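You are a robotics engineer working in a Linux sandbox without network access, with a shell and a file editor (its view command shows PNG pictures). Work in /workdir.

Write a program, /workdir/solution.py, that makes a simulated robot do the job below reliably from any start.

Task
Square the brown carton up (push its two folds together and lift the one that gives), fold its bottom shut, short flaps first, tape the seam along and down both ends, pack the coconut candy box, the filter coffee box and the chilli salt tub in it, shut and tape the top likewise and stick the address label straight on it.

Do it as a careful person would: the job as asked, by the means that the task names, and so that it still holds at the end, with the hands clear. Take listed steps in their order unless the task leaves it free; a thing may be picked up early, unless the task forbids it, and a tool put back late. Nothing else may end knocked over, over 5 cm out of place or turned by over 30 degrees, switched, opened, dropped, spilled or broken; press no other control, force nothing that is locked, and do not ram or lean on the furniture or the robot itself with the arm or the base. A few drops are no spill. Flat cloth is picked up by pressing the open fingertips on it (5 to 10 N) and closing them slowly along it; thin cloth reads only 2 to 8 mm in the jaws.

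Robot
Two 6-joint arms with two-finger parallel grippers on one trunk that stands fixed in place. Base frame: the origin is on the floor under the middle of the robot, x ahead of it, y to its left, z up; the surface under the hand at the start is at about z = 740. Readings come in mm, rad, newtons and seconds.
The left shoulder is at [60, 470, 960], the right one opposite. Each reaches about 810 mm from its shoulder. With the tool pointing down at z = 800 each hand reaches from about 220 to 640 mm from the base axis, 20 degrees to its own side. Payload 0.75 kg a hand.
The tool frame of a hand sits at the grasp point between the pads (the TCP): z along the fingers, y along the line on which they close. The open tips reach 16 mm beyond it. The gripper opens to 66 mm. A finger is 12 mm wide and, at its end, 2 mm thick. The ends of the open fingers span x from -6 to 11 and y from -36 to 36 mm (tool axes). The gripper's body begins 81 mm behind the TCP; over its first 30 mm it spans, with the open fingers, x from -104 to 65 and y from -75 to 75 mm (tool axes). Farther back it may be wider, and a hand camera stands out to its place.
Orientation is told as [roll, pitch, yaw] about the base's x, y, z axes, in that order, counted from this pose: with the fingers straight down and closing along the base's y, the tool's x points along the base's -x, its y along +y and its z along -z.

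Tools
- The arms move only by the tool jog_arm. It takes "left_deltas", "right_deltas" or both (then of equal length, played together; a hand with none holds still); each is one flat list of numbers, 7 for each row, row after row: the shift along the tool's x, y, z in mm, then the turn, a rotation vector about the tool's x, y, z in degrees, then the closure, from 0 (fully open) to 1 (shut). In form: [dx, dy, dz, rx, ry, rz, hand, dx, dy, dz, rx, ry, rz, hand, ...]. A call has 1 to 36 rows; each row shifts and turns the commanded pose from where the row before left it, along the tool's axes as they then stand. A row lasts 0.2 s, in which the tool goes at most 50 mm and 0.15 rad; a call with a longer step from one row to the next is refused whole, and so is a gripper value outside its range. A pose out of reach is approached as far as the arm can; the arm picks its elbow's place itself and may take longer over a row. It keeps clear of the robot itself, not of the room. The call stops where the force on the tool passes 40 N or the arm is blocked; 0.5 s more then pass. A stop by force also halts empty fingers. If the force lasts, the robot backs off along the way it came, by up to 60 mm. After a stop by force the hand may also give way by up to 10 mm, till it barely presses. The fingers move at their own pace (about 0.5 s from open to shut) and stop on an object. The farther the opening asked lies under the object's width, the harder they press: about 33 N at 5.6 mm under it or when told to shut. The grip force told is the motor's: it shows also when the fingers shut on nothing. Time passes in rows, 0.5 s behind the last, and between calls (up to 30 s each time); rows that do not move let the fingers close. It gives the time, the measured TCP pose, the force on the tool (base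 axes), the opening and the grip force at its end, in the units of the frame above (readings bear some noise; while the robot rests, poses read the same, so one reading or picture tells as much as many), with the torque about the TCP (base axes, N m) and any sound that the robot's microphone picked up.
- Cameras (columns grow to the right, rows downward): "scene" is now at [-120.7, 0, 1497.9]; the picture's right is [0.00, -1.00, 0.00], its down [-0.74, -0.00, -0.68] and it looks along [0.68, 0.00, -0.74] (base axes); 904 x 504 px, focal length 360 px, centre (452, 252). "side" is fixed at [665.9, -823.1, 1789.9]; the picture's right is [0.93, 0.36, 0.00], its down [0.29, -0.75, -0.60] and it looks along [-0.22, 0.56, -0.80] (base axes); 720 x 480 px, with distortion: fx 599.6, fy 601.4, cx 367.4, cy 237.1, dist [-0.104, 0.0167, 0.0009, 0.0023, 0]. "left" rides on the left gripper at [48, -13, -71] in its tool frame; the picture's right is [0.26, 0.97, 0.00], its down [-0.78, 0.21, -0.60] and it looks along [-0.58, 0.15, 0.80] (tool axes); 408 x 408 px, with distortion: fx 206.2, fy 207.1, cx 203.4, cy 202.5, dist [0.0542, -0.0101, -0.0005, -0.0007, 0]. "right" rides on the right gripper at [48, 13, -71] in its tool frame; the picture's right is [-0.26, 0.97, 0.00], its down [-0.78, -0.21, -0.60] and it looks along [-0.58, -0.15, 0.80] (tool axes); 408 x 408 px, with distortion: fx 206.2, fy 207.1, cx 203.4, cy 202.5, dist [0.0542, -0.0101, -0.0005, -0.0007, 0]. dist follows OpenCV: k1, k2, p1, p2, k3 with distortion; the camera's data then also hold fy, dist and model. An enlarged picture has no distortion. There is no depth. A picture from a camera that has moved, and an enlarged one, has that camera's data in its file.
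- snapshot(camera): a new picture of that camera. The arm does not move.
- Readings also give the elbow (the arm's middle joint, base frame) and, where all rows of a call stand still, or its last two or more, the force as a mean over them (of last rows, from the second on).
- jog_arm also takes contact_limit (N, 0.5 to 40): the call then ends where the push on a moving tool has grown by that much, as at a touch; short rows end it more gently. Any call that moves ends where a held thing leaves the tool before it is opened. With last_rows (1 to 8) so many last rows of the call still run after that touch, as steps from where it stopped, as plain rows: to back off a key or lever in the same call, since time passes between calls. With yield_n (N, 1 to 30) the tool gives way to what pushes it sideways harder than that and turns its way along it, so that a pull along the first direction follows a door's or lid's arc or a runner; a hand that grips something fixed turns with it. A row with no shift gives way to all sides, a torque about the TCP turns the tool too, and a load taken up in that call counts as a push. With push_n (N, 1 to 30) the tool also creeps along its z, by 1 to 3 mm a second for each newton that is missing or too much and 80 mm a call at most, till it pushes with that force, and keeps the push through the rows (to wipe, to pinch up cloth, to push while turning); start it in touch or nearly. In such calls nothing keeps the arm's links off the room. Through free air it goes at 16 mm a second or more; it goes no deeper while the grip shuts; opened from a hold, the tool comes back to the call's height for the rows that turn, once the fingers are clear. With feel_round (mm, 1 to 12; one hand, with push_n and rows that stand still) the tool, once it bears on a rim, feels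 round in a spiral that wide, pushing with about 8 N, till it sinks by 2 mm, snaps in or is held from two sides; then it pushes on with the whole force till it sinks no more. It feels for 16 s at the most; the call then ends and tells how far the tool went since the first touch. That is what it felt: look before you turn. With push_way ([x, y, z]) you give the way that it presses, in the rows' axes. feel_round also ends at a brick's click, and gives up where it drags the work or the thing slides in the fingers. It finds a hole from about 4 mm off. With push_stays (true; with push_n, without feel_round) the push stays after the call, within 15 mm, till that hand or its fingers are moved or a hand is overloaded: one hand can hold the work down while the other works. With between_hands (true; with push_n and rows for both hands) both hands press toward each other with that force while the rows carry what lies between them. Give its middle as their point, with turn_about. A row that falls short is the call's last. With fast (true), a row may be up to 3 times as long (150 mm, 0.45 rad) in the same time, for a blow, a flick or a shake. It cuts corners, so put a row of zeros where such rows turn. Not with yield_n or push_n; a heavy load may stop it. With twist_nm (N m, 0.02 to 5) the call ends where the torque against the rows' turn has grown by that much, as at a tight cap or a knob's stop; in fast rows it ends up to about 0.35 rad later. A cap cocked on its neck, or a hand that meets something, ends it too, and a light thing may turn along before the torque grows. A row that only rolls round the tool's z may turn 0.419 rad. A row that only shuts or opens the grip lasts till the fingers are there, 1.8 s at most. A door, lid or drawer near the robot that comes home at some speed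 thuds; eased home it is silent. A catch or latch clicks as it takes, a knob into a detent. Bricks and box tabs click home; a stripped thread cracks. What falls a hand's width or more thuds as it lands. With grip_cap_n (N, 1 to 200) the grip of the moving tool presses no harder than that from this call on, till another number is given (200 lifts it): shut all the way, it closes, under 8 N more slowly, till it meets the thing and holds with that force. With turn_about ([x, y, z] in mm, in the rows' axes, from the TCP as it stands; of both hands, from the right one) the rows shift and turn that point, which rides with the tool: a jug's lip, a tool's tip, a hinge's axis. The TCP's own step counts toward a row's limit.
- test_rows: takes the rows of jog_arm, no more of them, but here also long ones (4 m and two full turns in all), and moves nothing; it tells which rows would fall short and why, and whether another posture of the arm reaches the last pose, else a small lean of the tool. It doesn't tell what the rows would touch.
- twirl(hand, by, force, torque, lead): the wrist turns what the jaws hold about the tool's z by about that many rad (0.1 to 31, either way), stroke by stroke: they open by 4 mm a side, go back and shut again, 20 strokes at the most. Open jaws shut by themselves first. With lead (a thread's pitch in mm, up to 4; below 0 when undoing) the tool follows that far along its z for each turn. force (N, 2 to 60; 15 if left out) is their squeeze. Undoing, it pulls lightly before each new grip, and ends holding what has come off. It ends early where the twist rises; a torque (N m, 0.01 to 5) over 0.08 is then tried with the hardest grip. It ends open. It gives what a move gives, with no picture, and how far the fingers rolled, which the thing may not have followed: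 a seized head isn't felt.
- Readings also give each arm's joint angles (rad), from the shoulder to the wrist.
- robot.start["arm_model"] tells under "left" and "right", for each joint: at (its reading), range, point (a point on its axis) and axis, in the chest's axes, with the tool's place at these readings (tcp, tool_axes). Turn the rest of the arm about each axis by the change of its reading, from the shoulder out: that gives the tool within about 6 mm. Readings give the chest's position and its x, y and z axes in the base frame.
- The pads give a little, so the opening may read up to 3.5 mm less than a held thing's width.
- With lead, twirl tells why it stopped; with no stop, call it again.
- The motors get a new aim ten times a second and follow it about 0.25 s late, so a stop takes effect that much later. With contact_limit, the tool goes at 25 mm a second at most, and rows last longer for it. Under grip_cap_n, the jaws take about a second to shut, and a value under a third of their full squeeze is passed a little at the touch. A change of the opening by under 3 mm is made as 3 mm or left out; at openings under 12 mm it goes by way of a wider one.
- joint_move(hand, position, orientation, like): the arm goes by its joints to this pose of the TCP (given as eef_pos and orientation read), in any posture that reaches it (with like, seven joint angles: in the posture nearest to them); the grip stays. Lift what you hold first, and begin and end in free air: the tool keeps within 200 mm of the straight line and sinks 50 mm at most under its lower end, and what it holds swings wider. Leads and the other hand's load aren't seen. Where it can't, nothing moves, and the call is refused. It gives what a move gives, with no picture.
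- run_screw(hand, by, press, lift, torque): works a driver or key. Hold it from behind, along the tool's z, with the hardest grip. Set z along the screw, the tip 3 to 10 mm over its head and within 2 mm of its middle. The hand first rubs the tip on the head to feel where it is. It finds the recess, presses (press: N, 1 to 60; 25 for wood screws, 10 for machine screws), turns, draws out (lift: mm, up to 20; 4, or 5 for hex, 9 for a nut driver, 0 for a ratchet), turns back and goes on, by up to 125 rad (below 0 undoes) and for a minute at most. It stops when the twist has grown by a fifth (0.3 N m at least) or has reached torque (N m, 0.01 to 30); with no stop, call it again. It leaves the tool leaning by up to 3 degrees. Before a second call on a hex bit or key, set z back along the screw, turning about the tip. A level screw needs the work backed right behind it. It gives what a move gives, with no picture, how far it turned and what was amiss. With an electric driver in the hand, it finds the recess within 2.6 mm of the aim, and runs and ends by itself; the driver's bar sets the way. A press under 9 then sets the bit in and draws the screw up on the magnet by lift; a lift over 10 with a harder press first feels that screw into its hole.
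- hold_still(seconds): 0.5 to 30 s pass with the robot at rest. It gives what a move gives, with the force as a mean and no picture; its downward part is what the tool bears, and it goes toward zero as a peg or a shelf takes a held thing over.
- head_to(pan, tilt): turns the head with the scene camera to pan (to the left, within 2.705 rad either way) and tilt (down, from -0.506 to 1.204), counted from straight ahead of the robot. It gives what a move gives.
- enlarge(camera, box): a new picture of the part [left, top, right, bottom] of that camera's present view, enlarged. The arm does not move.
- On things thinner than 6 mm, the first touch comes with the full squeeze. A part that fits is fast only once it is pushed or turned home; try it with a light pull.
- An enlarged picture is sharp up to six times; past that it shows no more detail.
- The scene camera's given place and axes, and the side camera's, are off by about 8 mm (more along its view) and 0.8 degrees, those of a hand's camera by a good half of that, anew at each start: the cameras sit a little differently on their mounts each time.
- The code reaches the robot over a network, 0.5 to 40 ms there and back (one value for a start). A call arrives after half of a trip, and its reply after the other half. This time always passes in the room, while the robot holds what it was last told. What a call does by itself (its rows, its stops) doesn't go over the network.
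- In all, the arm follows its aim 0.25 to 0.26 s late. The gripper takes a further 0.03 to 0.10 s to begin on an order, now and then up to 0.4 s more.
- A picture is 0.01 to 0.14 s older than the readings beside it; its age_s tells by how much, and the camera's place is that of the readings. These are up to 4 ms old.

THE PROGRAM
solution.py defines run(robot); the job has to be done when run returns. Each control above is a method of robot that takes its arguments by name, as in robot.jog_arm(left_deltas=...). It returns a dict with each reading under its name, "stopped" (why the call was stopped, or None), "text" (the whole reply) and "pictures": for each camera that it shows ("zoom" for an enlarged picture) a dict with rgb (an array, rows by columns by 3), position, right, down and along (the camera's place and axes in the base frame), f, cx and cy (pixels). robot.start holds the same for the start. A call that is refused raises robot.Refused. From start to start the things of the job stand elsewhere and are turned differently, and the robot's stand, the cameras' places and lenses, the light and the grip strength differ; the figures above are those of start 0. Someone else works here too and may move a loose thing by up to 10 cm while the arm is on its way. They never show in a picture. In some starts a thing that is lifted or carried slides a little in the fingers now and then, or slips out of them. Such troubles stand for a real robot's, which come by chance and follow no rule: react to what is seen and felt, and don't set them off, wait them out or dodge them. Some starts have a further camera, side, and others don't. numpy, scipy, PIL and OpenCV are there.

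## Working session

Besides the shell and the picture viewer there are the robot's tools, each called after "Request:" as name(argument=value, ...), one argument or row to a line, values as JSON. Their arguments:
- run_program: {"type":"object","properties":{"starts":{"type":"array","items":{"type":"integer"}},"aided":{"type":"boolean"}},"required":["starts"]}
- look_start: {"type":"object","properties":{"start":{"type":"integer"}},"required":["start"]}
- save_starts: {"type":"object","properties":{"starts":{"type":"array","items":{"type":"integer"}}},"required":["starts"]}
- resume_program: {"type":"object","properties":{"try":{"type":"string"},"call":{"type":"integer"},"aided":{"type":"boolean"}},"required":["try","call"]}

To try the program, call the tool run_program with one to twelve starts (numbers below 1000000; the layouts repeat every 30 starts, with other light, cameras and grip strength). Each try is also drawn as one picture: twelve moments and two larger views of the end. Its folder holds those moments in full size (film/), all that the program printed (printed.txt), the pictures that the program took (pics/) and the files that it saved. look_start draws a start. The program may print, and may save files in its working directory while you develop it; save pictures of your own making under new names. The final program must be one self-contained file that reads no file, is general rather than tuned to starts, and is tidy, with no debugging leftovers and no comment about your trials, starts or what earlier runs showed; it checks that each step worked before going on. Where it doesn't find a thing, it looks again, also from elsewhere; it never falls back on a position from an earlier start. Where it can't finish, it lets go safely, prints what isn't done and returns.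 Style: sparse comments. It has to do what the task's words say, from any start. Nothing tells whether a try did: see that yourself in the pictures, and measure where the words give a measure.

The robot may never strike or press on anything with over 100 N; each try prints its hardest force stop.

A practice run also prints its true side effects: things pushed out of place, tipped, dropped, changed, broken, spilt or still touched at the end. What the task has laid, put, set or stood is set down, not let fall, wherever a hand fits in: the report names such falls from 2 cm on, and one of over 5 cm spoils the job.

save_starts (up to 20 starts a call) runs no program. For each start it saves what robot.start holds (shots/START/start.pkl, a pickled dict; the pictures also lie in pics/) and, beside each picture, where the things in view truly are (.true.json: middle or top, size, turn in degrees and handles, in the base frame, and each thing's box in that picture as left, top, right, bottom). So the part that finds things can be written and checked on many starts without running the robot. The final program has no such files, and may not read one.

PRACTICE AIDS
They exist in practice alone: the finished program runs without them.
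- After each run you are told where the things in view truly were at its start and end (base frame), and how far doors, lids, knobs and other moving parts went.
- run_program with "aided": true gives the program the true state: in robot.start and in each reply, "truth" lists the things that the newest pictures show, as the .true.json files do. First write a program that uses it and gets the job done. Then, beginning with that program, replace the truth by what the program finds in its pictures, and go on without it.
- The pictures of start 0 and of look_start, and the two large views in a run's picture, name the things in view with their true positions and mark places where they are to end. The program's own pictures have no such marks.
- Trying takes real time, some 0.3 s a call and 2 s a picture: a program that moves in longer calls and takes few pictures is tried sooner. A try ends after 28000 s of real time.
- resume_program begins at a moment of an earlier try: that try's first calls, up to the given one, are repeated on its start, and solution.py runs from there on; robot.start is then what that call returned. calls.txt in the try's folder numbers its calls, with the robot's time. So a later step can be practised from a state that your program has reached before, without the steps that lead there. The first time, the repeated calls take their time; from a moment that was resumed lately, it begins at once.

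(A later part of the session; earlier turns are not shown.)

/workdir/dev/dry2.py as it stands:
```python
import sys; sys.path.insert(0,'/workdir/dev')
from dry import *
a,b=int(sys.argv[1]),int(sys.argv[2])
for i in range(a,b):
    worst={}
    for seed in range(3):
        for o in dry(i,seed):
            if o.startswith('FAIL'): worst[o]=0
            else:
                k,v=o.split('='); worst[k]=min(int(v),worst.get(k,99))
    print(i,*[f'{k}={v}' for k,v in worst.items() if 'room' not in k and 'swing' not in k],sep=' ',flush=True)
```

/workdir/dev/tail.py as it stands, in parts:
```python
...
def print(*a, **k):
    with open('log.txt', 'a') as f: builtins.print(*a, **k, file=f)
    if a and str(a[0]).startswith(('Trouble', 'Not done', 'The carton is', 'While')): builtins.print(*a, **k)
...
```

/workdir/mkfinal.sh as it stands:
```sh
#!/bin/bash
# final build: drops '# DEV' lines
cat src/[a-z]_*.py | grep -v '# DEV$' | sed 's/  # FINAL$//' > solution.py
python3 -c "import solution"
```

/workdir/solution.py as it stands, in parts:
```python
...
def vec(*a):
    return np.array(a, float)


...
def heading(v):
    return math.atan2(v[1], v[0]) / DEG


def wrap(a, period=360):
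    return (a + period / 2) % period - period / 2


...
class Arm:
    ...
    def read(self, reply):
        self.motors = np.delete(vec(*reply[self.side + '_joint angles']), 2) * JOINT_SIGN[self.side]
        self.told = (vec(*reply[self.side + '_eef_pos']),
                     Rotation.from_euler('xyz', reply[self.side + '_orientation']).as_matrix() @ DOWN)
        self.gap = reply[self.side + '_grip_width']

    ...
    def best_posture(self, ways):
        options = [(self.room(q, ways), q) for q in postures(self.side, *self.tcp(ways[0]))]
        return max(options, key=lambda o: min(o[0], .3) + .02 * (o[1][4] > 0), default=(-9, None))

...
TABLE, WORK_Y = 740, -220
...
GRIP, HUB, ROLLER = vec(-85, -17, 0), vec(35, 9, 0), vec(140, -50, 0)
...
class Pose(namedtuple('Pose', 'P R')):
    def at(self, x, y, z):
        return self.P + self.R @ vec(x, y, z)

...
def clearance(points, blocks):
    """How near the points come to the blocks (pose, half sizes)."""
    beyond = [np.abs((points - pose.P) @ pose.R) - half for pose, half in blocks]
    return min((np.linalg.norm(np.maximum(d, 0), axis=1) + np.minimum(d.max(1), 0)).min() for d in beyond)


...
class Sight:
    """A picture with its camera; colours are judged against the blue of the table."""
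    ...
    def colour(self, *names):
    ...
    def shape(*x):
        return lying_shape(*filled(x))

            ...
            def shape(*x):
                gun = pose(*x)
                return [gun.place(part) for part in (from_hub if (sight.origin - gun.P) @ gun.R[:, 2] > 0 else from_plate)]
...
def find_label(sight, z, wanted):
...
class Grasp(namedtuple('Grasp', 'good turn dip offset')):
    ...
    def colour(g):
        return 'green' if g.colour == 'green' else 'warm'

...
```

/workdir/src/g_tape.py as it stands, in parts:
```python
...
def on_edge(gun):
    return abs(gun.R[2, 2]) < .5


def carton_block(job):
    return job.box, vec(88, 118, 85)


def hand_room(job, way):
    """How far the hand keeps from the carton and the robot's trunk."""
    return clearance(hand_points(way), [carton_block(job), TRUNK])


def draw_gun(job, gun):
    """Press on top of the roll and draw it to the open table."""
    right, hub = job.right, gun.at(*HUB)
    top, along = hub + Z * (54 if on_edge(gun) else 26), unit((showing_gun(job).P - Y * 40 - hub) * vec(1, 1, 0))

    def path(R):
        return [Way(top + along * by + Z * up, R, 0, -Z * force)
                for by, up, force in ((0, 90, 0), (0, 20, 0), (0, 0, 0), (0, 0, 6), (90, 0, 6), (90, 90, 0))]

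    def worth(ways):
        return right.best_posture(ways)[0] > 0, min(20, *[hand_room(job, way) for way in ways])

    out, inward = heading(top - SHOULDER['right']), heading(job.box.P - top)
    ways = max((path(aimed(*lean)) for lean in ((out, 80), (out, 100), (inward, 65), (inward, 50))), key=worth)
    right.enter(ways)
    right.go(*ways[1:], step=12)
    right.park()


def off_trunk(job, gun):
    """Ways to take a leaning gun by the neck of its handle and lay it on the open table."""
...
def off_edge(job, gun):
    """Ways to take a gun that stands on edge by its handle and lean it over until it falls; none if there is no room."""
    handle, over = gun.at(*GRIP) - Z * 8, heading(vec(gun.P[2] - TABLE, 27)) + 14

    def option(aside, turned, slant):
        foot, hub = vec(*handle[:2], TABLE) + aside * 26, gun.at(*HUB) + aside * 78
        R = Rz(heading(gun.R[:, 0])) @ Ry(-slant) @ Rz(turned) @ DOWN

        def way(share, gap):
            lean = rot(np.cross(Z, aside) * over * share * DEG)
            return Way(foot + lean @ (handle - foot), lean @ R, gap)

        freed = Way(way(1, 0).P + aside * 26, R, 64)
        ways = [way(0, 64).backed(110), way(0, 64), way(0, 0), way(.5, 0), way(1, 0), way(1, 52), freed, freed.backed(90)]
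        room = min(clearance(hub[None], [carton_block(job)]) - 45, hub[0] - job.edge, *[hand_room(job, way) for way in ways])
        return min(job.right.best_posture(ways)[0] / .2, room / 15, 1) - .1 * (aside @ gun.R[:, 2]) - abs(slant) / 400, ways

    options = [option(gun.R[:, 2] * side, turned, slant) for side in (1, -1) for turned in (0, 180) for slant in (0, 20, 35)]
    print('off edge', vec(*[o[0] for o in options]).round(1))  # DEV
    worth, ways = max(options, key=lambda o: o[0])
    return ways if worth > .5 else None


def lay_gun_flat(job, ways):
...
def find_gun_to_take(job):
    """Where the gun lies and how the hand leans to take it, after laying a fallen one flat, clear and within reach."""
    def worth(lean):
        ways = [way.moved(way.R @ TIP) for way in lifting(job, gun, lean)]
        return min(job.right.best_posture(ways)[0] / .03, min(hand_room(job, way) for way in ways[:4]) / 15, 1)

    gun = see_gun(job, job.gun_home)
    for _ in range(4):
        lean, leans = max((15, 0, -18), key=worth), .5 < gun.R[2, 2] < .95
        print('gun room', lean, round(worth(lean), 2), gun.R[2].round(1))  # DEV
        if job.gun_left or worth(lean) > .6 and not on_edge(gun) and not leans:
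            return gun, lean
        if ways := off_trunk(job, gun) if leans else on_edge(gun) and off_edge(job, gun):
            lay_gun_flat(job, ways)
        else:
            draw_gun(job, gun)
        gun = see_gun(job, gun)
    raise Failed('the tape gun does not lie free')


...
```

Request:
run_program(
  starts=[29,8,14],
  aided=true,
)

```text
start 29: the program ran to its end; ended at 663 s after 492 calls; force stops 0; side effects: none; picture: runs/127_start29/film.png
truly, at the start (base frame, mm): brown carton middle [387.0, -74.0, 742.0], turned -76.0 degrees; coconut candy box middle [374.0, 114.0, 757.0], turned 177.0 degrees; brown carton inside top [344.0, -85.0, 823.0], turned -76.0 degrees; filter coffee box middle [495.0, 301.0, 760.0], turned -157.0 degrees; chilli salt tub middle [333.0, 241.0, 763.0], turned -171.0 degrees; address label middle [539.0, 176.0, 815.0], turned -87.0 degrees; brown carton left bottom flap middle [295.0, -66.0, 748.0], turned to 0.0 degrees (shut 90.0, open 0.0); brown carton front bottom flap middle [298.0, -96.0, 742.0], turned to 0.0 degrees (shut 90.0, open 0.0); brown carton left wall middle [380.0, -45.0, 748.0], turned to 2.0 degrees (shut 90.0, open 0.0); brown carton back bottom flap middle [337.0, -252.0, 751.0], turned to 0.0 degrees (shut 90.0, open 0.0); brown carton back wall middle [425.0, -230.0, 751.0], turned to 178.0 degrees (shut 90.0, open 0.0); brown carton left top flap middle [465.0, -24.0, 748.0], turned to 0.0 degrees (shut 90.0, open 0.0); brown carton front top flap middle [476.0, -52.0, 742.0], turned to 0.0 degrees (shut 90.0, open 0.0); brown carton back top flap middle [514.0, -208.0, 751.0], turned to 0.0 degrees (shut 90.0, open 0.0); label feeder middle [565.0,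 177.0, 777.0], turned -87.0 degrees
truly, at the end (base frame, mm): brown carton middle [284.0, -213.0, 871.0], turned -91.0 degrees; coconut candy box middle [374.0, 114.0, 757.0], turned 177.0 degrees; brown carton inside top [366.0, -215.0, 916.0], turned -91.0 degrees; filter coffee box middle [495.0, 301.0, 760.0], turned -157.0 degrees; chilli salt tub middle [333.0, 241.0, 763.0], turned -171.0 degrees; address label middle [539.0, 176.0, 815.0], turned -87.0 degrees; red tape gun middle [492.0, -500.0, 769.0], turned 17.0 degrees; brown carton right wall middle [364.0, -326.0, 871.0], turned to 90.7 degrees (shut 90.0, open 0.0); brown carton right top flap middle [364.0, -326.0, 784.0], turned to 0.0 degrees (shut 90.0, open 0.0); brown carton right bottom flap middle [364.0, -285.0, 915.0], turned to 95.0 degrees (shut 90.0, open 0.0); brown carton back bottom flap middle [407.0, -214.0, 922.0], turned to 90.3 degrees (shut 90.0, open 0.0); brown carton back wall middle [448.0, -215.0, 871.0], turned to 89.3 degrees (shut 90.0, open 0.0); brown carton front bottom flap middle [325.0, -214.0, 922.0], turned to 90.3 degrees (shut 90.0, open 0.0); brown carton back top flap middle [448.0, -214.0, 780.0], turned to 0.8 degrees (shut 90.0, open 0.0); brown carton front top flap middle [284.0, -213.0, 780.0], turned to -0.1 degrees (shut 90.0, open 0.0); brown carton left bottom flap middle [368.0, -143.0, 918.0], turned to 90.0 degrees (shut 90.0, open 0.0)
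truly, parts that move: brown carton left bottom flap turns from 90 (shut) to 0 (open) degrees: 0 at the start, 0 to 106 on the way, 90 at the end; brown carton front bottom flap turns from 90 (shut) to 0 (open) degrees: 0 at the start, 0 to 90.3 on the way, 90.3 at the end; brown carton left wall turns from 90 (shut) to 0 (open) degrees: 2 at the start, 2 to 135 on the way, 90.7 at the end; brown carton back bottom flap turns from 90 (shut) to 0 (open) degrees: 0 at the start, 0 to 90.7 on the way, 90.3 at the end; brown carton back wall turns from 90 (shut) to 0 (open) degrees: 178 at the start, 45 to 178 on the way, 89.3 at the end; brown carton left top flap turns from 90 (shut) to 0 (open) degrees: 0 at the start, 0 to 0 on the way, -0 at the end; brown carton front top flap turns from 90 (shut) to 0 (open) degrees: 0 at the start, -0.8 to 1 on the way, -0.1 at the end; brown carton back top flap turns from 90 (shut) to 0 (open) degrees: 0 at the start, -0.6 to 1.5 on the way, 0.8 at the end
Trouble taping the bottom: the tape gun has slipped out of the fingers.

start 8: the program ran to its end; ended at 725 s after 508 calls; force stops 0; side effects: none; picture: runs/127_start8/film.png
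truly, at the start (base frame, mm): coconut candy box middle [340.0, 183.0, 757.0], turned -98.0 degrees; brown carton inside top [405.0, -70.0, 823.0], turned -90.0 degrees; filter coffee box middle [407.0, 370.0, 760.0], turned 150.0 degrees; chilli salt tub middle [477.0, 95.0, 763.0], turned -31.0 degrees; address label middle [555.0, 210.0, 815.0], turned -90.0 degrees; brown carton left bottom flap middle [363.0, -40.0, 748.0], turned to 0.0 degrees (shut 90.0, open 0.0); brown carton front bottom flap middle [359.0, -70.0, 742.0], turned to 0.0 degrees (shut 90.0, open 0.0); label feeder middle [581.0, 210.0, 777.0], turned -90.0 degrees; brown carton left wall middle [450.0, -40.0, 748.0], turned to 2.0 degrees (shut 90.0, open 0.0); brown carton back bottom flap middle [359.0, -230.0, 751.0], turned to 0.0 degrees (shut 90.0, open 0.0); brown carton back wall middle [450.0, -230.0, 751.0], turned to 178.0 degrees (shut 90.0, open 0.0); brown carton right bottom flap middle [363.0, -260.0, 745.0], turned to -0.0 degrees (shut 90.0, open 0.0); brown carton left top flap middle [537.0, -40.0, 748.0], turned to 0.0 degrees (shut 90.0, open 0.0); brown carton front top flap middle [541.0, -70.0, 742.0], turned to 0.0 degrees (shut 90.0, open 0.0); brown carton right wall middle [450.0, -260.0, 745.0], turned to 2.0 degrees (shut 90.0, open 0.0); brown carton back top flap middle [541.0, -230.0, 751.0], turned to 0.0 degrees (shut 90.0, open 0.0)
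truly, at the end (base frame, mm): brown carton middle [268.0, -205.0, 871.0], turned -99.0 degrees; coconut candy box middle [340.0, 183.0, 757.0], turned -98.0 degrees; brown carton inside top [349.0, -217.0, 916.0], turned -99.0 degrees; filter coffee box middle [407.0, 370.0, 760.0], turned 150.0 degrees; chilli salt tub middle [477.0, 95.0, 763.0], turned -31.0 degrees; address label middle [555.0, 210.0, 815.0], turned -90.0 degrees; red tape gun middle [462.0, -490.0, 769.0], turned 10.0 degrees; brown carton right wall middle [332.0, -325.0, 871.0], turned to 92.2 degrees (shut 90.0, open 0.0); brown carton right top flap middle [332.0, -325.0, 784.0], turned to -0.1 degrees (shut 90.0, open 0.0); brown carton right bottom flap middle [337.0, -285.0, 914.0], turned to 95.3 degrees (shut 90.0, open 0.0); brown carton back wall middle [431.0, -224.0, 871.0], turned to 87.8 degrees (shut 90.0, open 0.0); brown carton back bottom flap middle [391.0, -218.0, 922.0], turned to 90.3 degrees (shut 90.0, open 0.0); brown carton front bottom flap middle [309.0, -211.0, 922.0], turned to 90.3 degrees (shut 90.0, open 0.0); brown carton back top flap middle [430.0, -224.0, 780.0], turned to 0.7 degrees (shut 90.0, open 0.0); brown carton front top flap middle [268.0, -205.0, 780.0], turned to -0.4 degrees (shut 90.0, open 0.0); brown carton left bottom flap middle [362.0, -144.0, 918.0], turned to 90.0 degrees (shut 90.0, open 0.0)
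truly, parts that move: brown carton left bottom flap turns from 90 (shut) to 0 (open) degrees: 0 at the start, 0 to 107.2 on the way, 90 at the end; brown carton front bottom flap turns from 90 (shut) to 0 (open) degrees: 0 at the start, -0.7 to 90.3 on the way, 90.3 at the end; brown carton left wall turns from 90 (shut) to 0 (open) degrees: 2 at the start, 2 to 135 on the way, 92.2 at the end; brown carton back bottom flap turns from 90 (shut) to 0 (open) degrees: 0 at the start, -0.5 to 90.7 on the way, 90.3 at the end; brown carton back wall turns from 90 (shut) to 0 (open) degrees: 178 at the start, 45 to 178 on the way, 87.8 at the end; brown carton right bottom flap turns from 90 (shut) to 0 (open) degrees: -0 at the start, -0 to 158.8 on the way, 95.3 at the end; brown carton left top flap turns from 90 (shut) to 0 (open) degrees: 0 at the start, 0 to 0 on the way, -0 at the end; brown carton front top flap turns from 90 (shut) to 0 (open) degrees: 0 at the start, -1.1 to 0.6 on the way, -0.4 at the end

start 14: the program ran to its end; ended at 945 s after 730 calls; force stops 0; side effects: none; picture: runs/127_start14/film.png
truly, at the start (base frame, mm): brown carton middle [400.0, -70.0, 742.0], turned -90.0 degrees; coconut candy box middle [340.0, 151.0, 757.0], turned -47.0 degrees; brown carton inside top [355.0, -70.0, 823.0], turned -90.0 degrees; filter coffee box middle [300.0, 336.0, 760.0], turned 100.0 degrees; chilli salt tub middle [428.0, 280.0, 763.0], turned 5.0 degrees; address label middle [505.0, 210.0, 815.0], turned -90.0 degrees; brown carton left bottom flap middle [313.0, -40.0, 748.0], turned to 0.0 degrees (shut 90.0, open 0.0); brown carton front bottom flap middle [309.0, -70.0, 742.0], turned to 0.0 degrees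 (shut 90.0, open 0.0); brown carton left wall middle [400.0, -40.0, 748.0], turned to 2.0 degrees (shut 90.0, open 0.0); brown carton back bottom flap middle [309.0, -230.0, 751.0], turned to 0.0 degrees (shut 90.0, open 0.0); brown carton back wall middle [400.0, -230.0, 751.0], turned to 178.0 degrees (shut 90.0, open 0.0); brown carton right bottom flap middle [313.0, -260.0, 745.0], turned to -0.0 degrees (shut 90.0, open 0.0); brown carton left top flap middle [487.0, -40.0, 748.0], turned to 0.0 degrees (shut 90.0, open 0.0); brown carton front top flap middle [491.0, -70.0, 742.0], turned to 0.0 degrees (shut 90.0, open 0.0); brown carton right wall middle [400.0, -260.0, 745.0], turned to 2.0 degrees (shut 90.0, open 0.0); brown carton back top flap middle [491.0, -230.0, 751.0], turned to 0.0 degrees (shut 90.0, open 0.0)
truly, at the end (base frame, mm): brown carton middle [276.0, -219.0, 871.0], turned -90.0 degrees; coconut candy box middle [340.0, 152.0, 757.0], turned -47.0 degrees; brown carton inside top [358.0, -219.0, 916.0], turned -90.0 degrees; filter coffee box middle [300.0, 336.0, 760.0], turned 100.0 degrees; chilli salt tub middle [428.0, 280.0, 763.0], turned 5.0 degrees; address label middle [505.0, 210.0, 815.0], turned -90.0 degrees; brown carton right bottom flap middle [358.0, -291.0, 917.0], turned to 91.9 degrees (shut 90.0, open 0.0); brown carton right wall middle [358.0, -331.0, 871.0], turned to 89.8 degrees (shut 90.0, open 0.0); brown carton back bottom flap middle [399.0, -220.0, 922.0], turned to 90.3 degrees (shut 90.0, open 0.0); brown carton front bottom flap middle [317.0, -219.0, 922.0], turned to 90.3 degrees (shut 90.0, open 0.0); brown carton back wall middle [440.0, -220.0, 871.0], turned to 90.2 degrees (shut 90.0,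 open 0.0); brown carton left bottom flap middle [358.0, -148.0, 918.0], turned to 90.0 degrees (shut 90.0, open 0.0); brown carton right top flap middle [358.0, -331.0, 784.0], turned to -0.0 degrees (shut 90.0, open 0.0)
truly, parts that move: brown carton left bottom flap turns from 90 (shut) to 0 (open) degrees: 0 at the start, 0 to 106.4 on the way, 90 at the end; brown carton front bottom flap turns from 90 (shut) to 0 (open) degrees: 0 at the start, 0 to 90.3 on the way, 90.3 at the end; brown carton left wall turns from 90 (shut) to 0 (open) degrees: 2 at the start, 2 to 135 on the way, 89.8 at the end; brown carton back bottom flap turns from 90 (shut) to 0 (open) degrees: 0 at the start, 0 to 90.4 on the way, 90.3 at the end; brown carton back wall turns from 90 (shut) to 0 (open) degrees: 178 at the start, 45 to 178 on the way, 90.2 at the end; brown carton right bottom flap turns from 90 (shut) to 0 (open) degrees: -0 at the start, -0 to 171.6 on the way, 91.9 at the end; brown carton left top flap turns from 90 (shut) to 0 (open) degrees: 0 at the start, 0 to 0 on the way, 0 at the end; brown carton front top flap turns from 90 (shut) to 0 (open) degrees: 0 at the start, -2.2 to 1.6 on the way, -0.1 at the end
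Trouble taping the bottom: the tape gun does not lie free.
Trouble taping the bottom: the tape gun does not lie free.
Trouble taping the bottom: the tape gun does not lie free.
Trouble taping the bottom: the tape gun does not lie free.
Trouble taping the bottom: the tape gun does not lie free.
Trouble taping the bottom: the right arm has no way through [[691.0, -61.0, 943.0], [691.0, -61.0, 873.0], [691.0, -61.0, 853.0], [691.0, -61.0, 853.0], [648.0, -139.0, 853.0], [648.0, -139.0, 943.0]].
Trouble taping the bottom: the tape gun does not lie free.
Trouble taping the bottom: the tape gun does not lie free.
Not done: taping the bottom, turning the carton upright, packing the goods, folding the top shut, taping the top, sticking the label on.
```

```bash
cd /workdir && cp keep/sol_125.py solution.py; for f in runs/127_*/log.txt; do echo "== $f"; grep -h "STOOD\|gun room\|off edge\|Trouble\|Not done\|ALL BACK\|While\|^back\|STOP\|SHORT" $f | cut -c1-110 | head -32; done; python3 - <<'EOF'
import glob,os
from PIL import Image, ImageDraw
fs=[]
for d in sorted(glob.glob('runs/127_*')):
    l=glob.glob(d+'/stood*c.png')+glob.glob(d+'/laid*c.png')
    l.sort(key=lambda f:(f.split('/')[-1].replace('stood','').replace('laid','')[0],'laid' in f,f))
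    fs+=l+sorted(glob.glob(d+'/fail*c.png'))[:4]
w,h,c=380,212,5
out=Image.new('RGB',(w*c,h*((len(fs)+c-1)//c)))
for i,f in enumerate(fs):
    im=Image.open(f).convert('RGB'); im.thumbnail((w,h)); ImageDraw.Draw(im).text((4,4),f[9:],fill='red'); out.paste(im,(i%c*w,i//c*h))
out.save('v/m.png')
EOF
```

```text
== runs/127_start14/log.txt
STOP 188 stopped in row 4 (right hand): the held thing left the tool; the commanded pose is now the measured o
gun room 15 1 [0 0 1]
back [-4.161 2.529 0] 0.75
gun room 15 1 [0 0 1]
SHORT 288 : row 1 (row 1: joint 2, 5 at its end (1 is at the shoulder); short by 8.0 mm and 0.0 rad)
STOOD [508 -441 831] -120 [-0.5 -0.9 0]
gun room 15 0.66 [0.4 -0.9 0]
off edge [-45.1 -45.2 -45.2 -45.1 -45.2 -45.2 -3.3 -44.9 -45 -3.2 -44.9 -45]
gun room 15 0.85 [0.4 -0.9 0]
off edge [-45.1 -45.2 -45.2 -45.1 -45.2 -45.2 -3.1 -44.9 -45 -2.9 -44.9 -45]
gun room 15 1 [0.4 -0.9 0]
off edge [-45.1 -45.2 -45.2 -45.1 -45.2 -45.2 -2.9 -44.9 -45 -2.9 -44.9 -45]
gun room 15 1 [0.4 -0.9 0]
off edge [-45.1 -45.2 -45.2 -45.1 -45.2 -45.2 -2.9 -44.9 -45 -2.9 -44.9 -45]
Trouble taping the bottom: the tape gun does not lie free.
gun room 0 0.79 [0.4 -0.9 0]
off edge [-45.1 -45.2 -45.2 -45.1 -45.2 -45.2 -2.9 -44.9 -45 -2.9 -44.9 -45]
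gun room 0 0.92 [0.4 -0.9 0]
off edge [-45.1 -45.2 -45.2 -45.1 -45.2 -45.2 -2.9 -44.9 -45 -2.9 -44.9 -45]
gun room 0 1 [0.4 -0.9 0]
off edge [-45.1 -45.2 -45.2 -45.1 -45.2 -45.2 -2.9 -44.9 -45 -2.9 -44.9 -45]
gun room 0 1 [0.4 -0.9 0]
off edge [-45.1 -45.2 -45.2 -45.1 -45.2 -45.2 -2.9 -44.9 -45 -2.9 -44.9 -45]
Trouble taping the bottom: the tape gun does not lie free.
gun room 0 1 [0.4 -0.9 0]
off edge [-45.1 -45.2 -45.2 -45.1 -45.2 -45.2 -2.9 -44.9 -45 -2.9 -44.9 -45]
gun room 0 1 [0.4 -0.9 0]
off edge [-45.1 -45.2 -45.2 -45.1 -45.2 -45.2 -2.9 -44.9 -45 -2.9 -44.9 -45]
gun room 0 1 [0.4 -0.9 0]
off edge [-45.1 -45.2 -45.2 -45.1 -45.2 -45.2 -2.9 -44.9 -45 -2.9 -44.9 -45]
gun room 0 1 [0.4 -0.9 0]
off edge [-45.1 -45.2 -45.2 -45.1 -45.2 -45.2 -2.9 -44.9 -45 -2.9 -44.9 -45]
== runs/127_start29/log.txt
gun room 15 1 [0 0 1]
back [0.0213 0.1031 0] 0.0
gun room 15 1 [0 0 1]
STOOD [381 -505 881] 100 [-0.5 0.8 0]
gun room 15 1 [0.1 1 0]
off edge [0.9 0.8 0.8 0.9 0.8 0.8 -0.3 1 1 0.9 1 1]
gun room 15 1 [0 0 1]
back [-8.957 -2.671 0] -0.5
gun room 15 1 [0 0 1]
STOOD [406 -500 888] 98 [-0.6 0.8 0]
gun room 15 1 [0.1 1 0]
off edge [0.9 0.8 0.7 0.9 0.8 0.7 -0.3 1 1 1.1 1 1]
gun room 15 1 [0 0 1]
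back [-8.267 -1.498 0] -0.5
gun room 15 1 [0 0 1]
STOP 398 stopped in row 5 (right hand): the held thing left the tool; the commanded pose is now the measured o
Trouble taping the bottom: the tape gun has slipped out of the fingers.
gun room 15 1 [0 0 1]
back [-0.996 -0.3886 0] 0.0
gun room 15 1 [0 0 1]
STOOD [394 -521 888] 110 [-0.6 0.8 0]
gun room 15 1 [0.1 1 0]
off edge [0.9 0.8 0.5 0.9 0.8 0.5 -0.3 0.8 1 1.1 1 1]
gun room 15 1 [0 0 1]
back [-8.681 -4.17 0] 0.0
ALL BACK | true [366 -214 871] -1.0 tilt 90 wall 90.7 bot [90, 90, 90, 95] top [1, 0, 0, 0]
== runs/127_start8/log.txt
STOP 186 stopped in row 3 (right hand): the held thing left the tool; the commanded pose is now the measured o
gun room 15 1 [0 0 1]
back [-5.147 -1.015 0] -0.25
gun room 15 1 [0 0 1]
STOOD [466 -495 890] 47 [-0.6 0.8 0]
gun room 15 1 [0.1 1 0]
off edge [0.9 0.8 0.8 0.9 0.8 0.8 0.7 -1 0.6 -6.5 -3.1 -0.2]
gun room 15 1 [0 0 -1]
back [-6.879 -0.8603 0] 0.75
gun room 15 1 [0 0 1]
STOOD [476 -529 905] 114 [-0.8 0.6 0]
gun room 15 1 [0.1 1 0]
off edge [-0.6 -45.2 -45.2 -0.9 -45.2 -45.2 -0.3 0.7 -0.6 1.1 1 0.5]
gun room 15 1 [0 0 1]
back [-6.996 1.197 0] -0.25
gun room 15 1 [0 0 1]
STOOD [480 -469 894] 97 [-0.7 0.7 0]
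gun room 15 1 [0.1 1 0]
off edge [0.1 -0.3 -0.5 0.1 -0.3 -0.5 -0.5 1 1 -0.2 1 1]
gun room 15 1 [0 0 1]
back [-7.144 -0.7749 0] -1.0
gun room 15 1 [0 0 1]
STOOD [458 -480 877] 58 [-0.5 0.9 0]
gun room 15 1 [0.1 1 0]
off edge [0.9 0.8 0.8 0.9 0.8 0.8 0.8 0.7 0.7 -7.3 -0.7 0.7]
gun room 15 1 [0 0 -1]
back [-7.41 -3.126 0] -1.0
ALL BACK | true [350 -214 871] -9.0 tilt 90 wall 92.2 bot [90, 90, 90, 95] top [1, 0, 0, 0]
```

View /workdir/v/m.png

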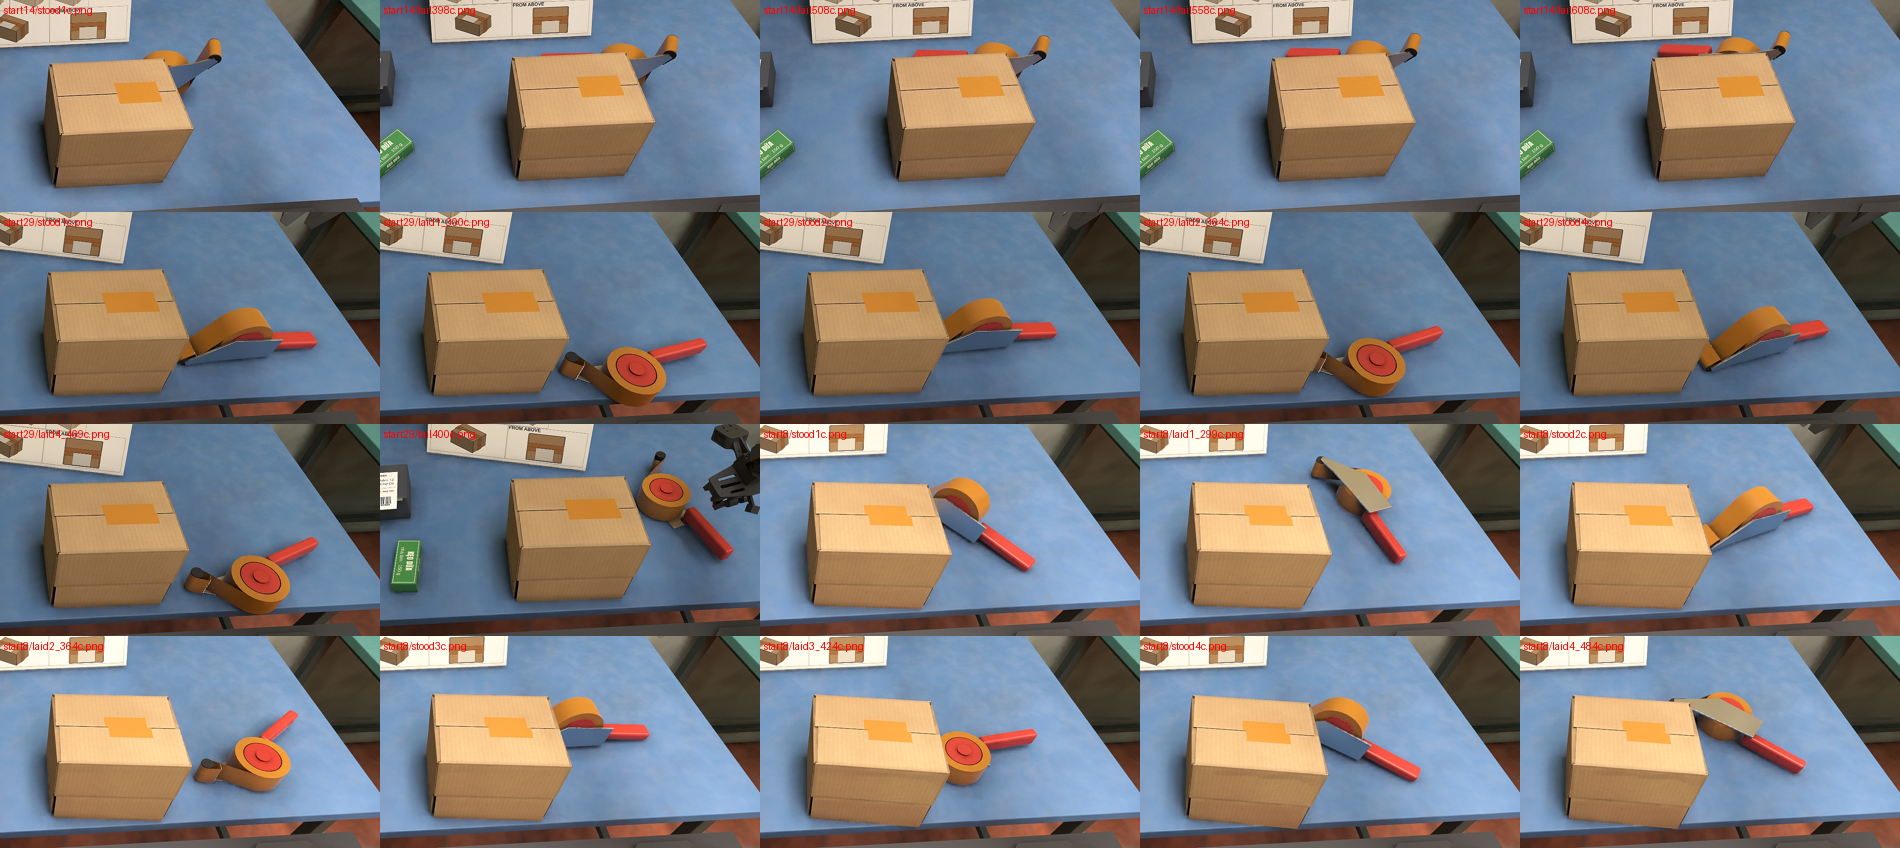

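```bash
cd /workdir && python3 - <<'EOF'
old=open('keep/src_125/g_tape.py').read(); s=open('src/g_tape.py').read()
cut=lambda t:(t.index('def draw_gun'),t.index('    def worth(ways):\n        return right.best_posture(ways)[0] > 0'))
a,b=cut(s); c,d=cut(old); s=s[:a]+old[c:d]+s[b:]
o="""        room = min(clearance(hub[None], [carton_block(job)]) - 45, hub[0] - job.edge, *[hand_room(job, way) for way in ways])
        return min(job.right.best_posture(ways)[0] / .2, room / 15, 1) - .1 * (aside @ gun.R[:, 2]) - abs(slant) / 400, ways
"""
n="""        rooms = [hand_room(job, way) for way in ways] + [clearance(hub[None], [carton_block(job)]) - 45, hub[0] - job.edge - 30]
        return min(job.right.best_posture(ways)[0] / .2, min(rooms) / 15, 1) - .1 * (aside @ gun.R[:, 2]) - slant / 400, ways
"""
assert o in s; s=s.replace(o,n)
o="""        if ways := off_trunk(job, gun) if leans else on_edge(gun) and off_edge(job, gun):
            lay_gun_flat(job, ways)
"""
n="""        ways = off_trunk(job, gun) if leans else on_edge(gun) and off_edge(job, gun)
        if ways:
            lay_gun_flat(job, ways)
"""
assert o in s; s=s.replace(o,n)
o='''    handle, over = gun.at(*GRIP) - Z * 8, heading(vec(gun.P[2] - TABLE, 27)) + 14
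'''
n='''    handle, past_balance = gun.at(*GRIP) - Z * 8, heading(vec(gun.P[2] - TABLE, 27)) + 14
'''
assert o in s; s=s.replace(o,n).replace('np.cross(Z, aside) * over * share','np.cross(Z, aside) * past_balance * share')
open('src/g_tape.py','w').write(s)
EOF
./mkfinal.sh && diff keep/sol_125.py solution.py; awk 'length>130' solution.py; grep -c DEV solution.py; wc -l solution.py; python3 dev/t_edge.py 90 | tail -1; python3 -m pyflakes solution.py 2>&1 | head
```

```text
605c605,606
<             white = (self.rgb.min(2) > 235) | (light > .25) & (b - r < -.28) & (r > .08) & (r < .4) & (b > -.36)
---
>             bleached = (self.rgb[..., 1] > 230) & (b < -.305)
>             white = (self.rgb.min(2) > 235) | (light > .25) & (b - r < -.28) & (r > .08) & (r < .4) & (b > -.36) & ~bleached
985c986,987
<         self.folded, self.taped, self.tries = False, False, 0
---
>         self.folded = self.taped = self.labelled = False
>         self.tries = 0
1527a1530,1533
> def carton_block(job):
>     return job.box, vec(88, 118, 85)
> 
> 
1530c1536
<     return clearance(hand_points(way), [(job.box, vec(88, 118, 85)), TRUNK])
---
>     return clearance(hand_points(way), [carton_block(job), TRUNK])
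1554,1557c1560,1561
< def lay_gun_flat(job, gun):
<     """Take a leaning gun by the neck of its handle and lay it on the open table."""
<     right, flat = job.right, Pose(vec(job.work[0] + 20, -490, GUN_HEIGHT), Rz(-20))
< 
---
> def off_trunk(job, gun):
>     """Ways to take a leaning gun by the neck of its handle and lay it on the open table."""
1561c1565,1566
<     ways = [at_neck(gun, 58).backed(110), at_neck(gun, 58), at_neck(gun, 0), at_neck(flat, 0).moved(Z * 50),
---
>     flat = Pose(vec(job.work[0] + 20, -490, GUN_HEIGHT), Rz(-20))
>     return [at_neck(gun, 58).backed(110), at_neck(gun, 58), at_neck(gun, 0), at_neck(flat, 0).moved(Z * 50),
1562a1568,1593
> 
> 
> def off_edge(job, gun):
>     """Ways to take a gun that stands on edge by its handle and lean it over until it falls; none if there is no room."""
>     handle, past_balance = gun.at(*GRIP) - Z * 8, heading(vec(gun.P[2] - TABLE, 27)) + 14
> 
>     def option(aside, turned, slant):
>         foot, hub = vec(*handle[:2], TABLE) + aside * 26, gun.at(*HUB) + aside * 78
>         R = Rz(heading(gun.R[:, 0])) @ Ry(-slant) @ Rz(turned) @ DOWN
> 
>         def way(share, gap):
>             lean = rot(np.cross(Z, aside) * past_balance * share * DEG)
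>             return Way(foot + lean @ (handle - foot), lean @ R, gap)
> 
>         freed = Way(way(1, 0).P + aside * 26, R, 64)
>         ways = [way(0, 64).backed(110), way(0, 64), way(0, 0), way(.5, 0), way(1, 0), way(1, 52), freed, freed.backed(90)]
>         rooms = [hand_room(job, way) for way in ways] + [clearance(hub[None], [carton_block(job)]) - 45, hub[0] - job.edge - 30]
>         return min(job.right.best_posture(ways)[0] / .2, min(rooms) / 15, 1) - .1 * (aside @ gun.R[:, 2]) - slant / 400, ways
> 
>     options = [option(gun.R[:, 2] * side, turned, slant) for side in (1, -1) for turned in (0, 180) for slant in (0, 20, 35)]
>     worth, ways = max(options, key=lambda o: o[0])
>     return ways if worth > .5 else None
> 
> 
> def lay_gun_flat(job, ways):
>     right = job.right
1564,1565c1595,1600
<     for way in ways[1:]:
<         right.go(way, step=12, hold=3)
---
>     try:
>         for way in ways[1:]:
>             right.go(way, step=12, hold=3)
>     except Failed:
>         right.grip(58)
>         raise
1596c1631,1635
<         (lay_gun_flat if leans else draw_gun)(job, gun)
---
>         ways = off_trunk(job, gun) if leans else on_edge(gun) and off_edge(job, gun)
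>         if ways:
>             lay_gun_flat(job, ways)
>         else:
>             draw_gun(job, gun)
1607c1646
< def take_gun(job):
---
> def take_gun(job, taping=True):
1634c1673
<         if see_held_gun(job) > 9 and reaches_left_end(job):
---
>         if see_held_gun(job) > 9 and (not taping or reaches_left_end(job)):
1643c1682
<     lean = max(heading(job.gun.R[::-2, 0]), 10) + 20
---
>     lean = np.clip(heading(job.gun.R[::-2, 0]), 10, 29) + 20
1668c1707
<         take_gun(job)
---
>         take_gun(job, taping=False)
2131c2170
< def stick_label(job):
---
> def lay_label(job):
2154a2194
>     job.labelled = True
2163d2202
<     check_label(job)
2170a2210,2215
> 
> 
> def stick_label(job):
>     if not job.labelled:
>         lay_label(job)
>     check_label(job)
0
2259 solution.py
[((np.int64(2), False), 8), ((np.int64(2), True), 14), ((np.int64(3), False), 18), ((np.int64(3), True), 21), ((np.int64(4), False), 11), ((np.int64(4), True), 18)] 6.07304058631496 [(np.int64(4), 10), (np.int64(4), 20), (np.int64(2), 27), (np.int64(2), 29), (np.int64(3), 35), (np.int64(2), 37)]
python3.13: No module named pyflakes
```

```bash
cd /workdir && cat > /tmp/d.py <<'EOF'
# old vs new white mask on the label pictures (feeder, held, on the lid) of earlier tries
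import pickle,json,numpy as np,importlib.util,glob
from PIL import Image
def mod(f):
    spec=importlib.util.spec_from_file_location('s',f); s=importlib.util.module_from_spec(spec); spec.loader.exec_module(s); return s
A,B=mod('/workdir/keep/sol_125.py'),mod('/workdir/solution.py')
def load(f):
    j=json.load(open(f[:-4]+'.json')); j['rgb']=np.asarray(Image.open(f).convert('RGB')); return j
n=0
for name,tc,zs in pickle.load(open('/workdir/v/labelset.pkl','rb')):
    for f in zs[-9:]:
        p=load(f)
        if p['rgb'].shape[1]<600: continue
        a,b=A.Sight(p,np.zeros(6),tc),B.Sight(p,np.zeros(6),tc)
        for z,want in ((843,lambda p:p[1]<-100 and p[0]<450),(815,lambda p:p[1]>-50)):
            res=[]
            for s,si in ((A,a),(B,b)):
                try: L=s.find_label(si,z,want); res.append(np.r_[L.P[:2],s.wrap(L.yaw,180)])
                except s.Failed: res.append(None)
            n+=res[1] is not None
            if (res[0] is None)!=(res[1] is None) or res[0] is not None and np.abs(res[0]-res[1]).max()>1: print(name,f[-12:],z,*[None if r is None else r.round(1) for r in res])
        wa,wb=a.colour('white').sum(),b.colour('white').sum()
        if wa>5000 and wb<.9*wa: print('  less white',name,f[-12:],wa,wb)
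print('found',n)
EOF
python3 /tmp/d.py; (python3 dev/dry2.py 0 15 > /tmp/d1.txt & python3 dev/dry2.py 15 30 > /tmp/d2.txt; wait); grep -h FAIL /tmp/d1.txt /tmp/d2.txt | cut -c1-250; cat /tmp/d1.txt /tmp/d2.txt | wc -l
```

```text
107_start196 676_zoom.png 843 None [ 356.9 -228.6   75.5]
  less white 107_start196 694_zoom.png 24671 20973
  less white 107_start197 558_zoom.png 20280 10338
  less white 107_start197 573_zoom.png 25254 15858
  less white 107_start197 592_zoom.png 27105 17152
107_start198 608_zoom.png 843 None [ 317.3 -201.7   87.2]
  less white 107_start202 566_zoom.png 36804 32059
  less white 107_start202 571_zoom.png 36750 31419
112_start209 613_zoom.png 843 [ 320.3 -205.3  -89.9] [ 320.8 -204.    89.8]
  less white 116_start219 656_zoom.png 15498 11361
  less white 116_start219 657_zoom.png 36182 28025
  less white 116_start219 658_zoom.png 23135 8358
  less white 116_start219 663_zoom.png 35455 30258
  less white 116_start219 673_zoom.png 17154 13371
  less white 116_start219 692_zoom.png 19221 14908
116_start219 693_zoom.png 843 [ 341.7 -207.6  -90. ] [ 341.6 -207.6   90. ]
  less white 116_start229 559_zoom.png 22468 17815
  less white 116_start229 560_zoom.png 26469 23458
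  less white 116_start229 575_zoom.png 23659 16826
  less white 116_start229 594_zoom.png 26088 19864
  less white 125_start253 570_zoom.png 35521 30525
  less white 125_start253 604_zoom.png 41067 36264
  less white 125_start268 601_zoom.png 34512 23354
  less white 125_start268 616_zoom.png 26587 21143
  less white 125_start268 635_zoom.png 40026 31997
125_start268 636_zoom.png 843 None [ 332.8 -201.7   88.9]
  less white 125_start268 636_zoom.png 31945 25652
found 383
11 FAIL 7shut ['shut', 'fold_short_flaps'] the left arm has no way through [[420.0, -55.0, 906.0], [416.0, -104.0=0 8tape.run_tape/jump.l-jumpbox=-6 FAIL 4tape ['tape', 'run_tape'] the right arm cannot reach [436. -67. 882.]=0
30
```

```bash
cd /workdir && cp solution.py keep/sol_128.py && rm -rf keep/src_128 && cp -r src keep/src_128
```

```text
(no output)
```

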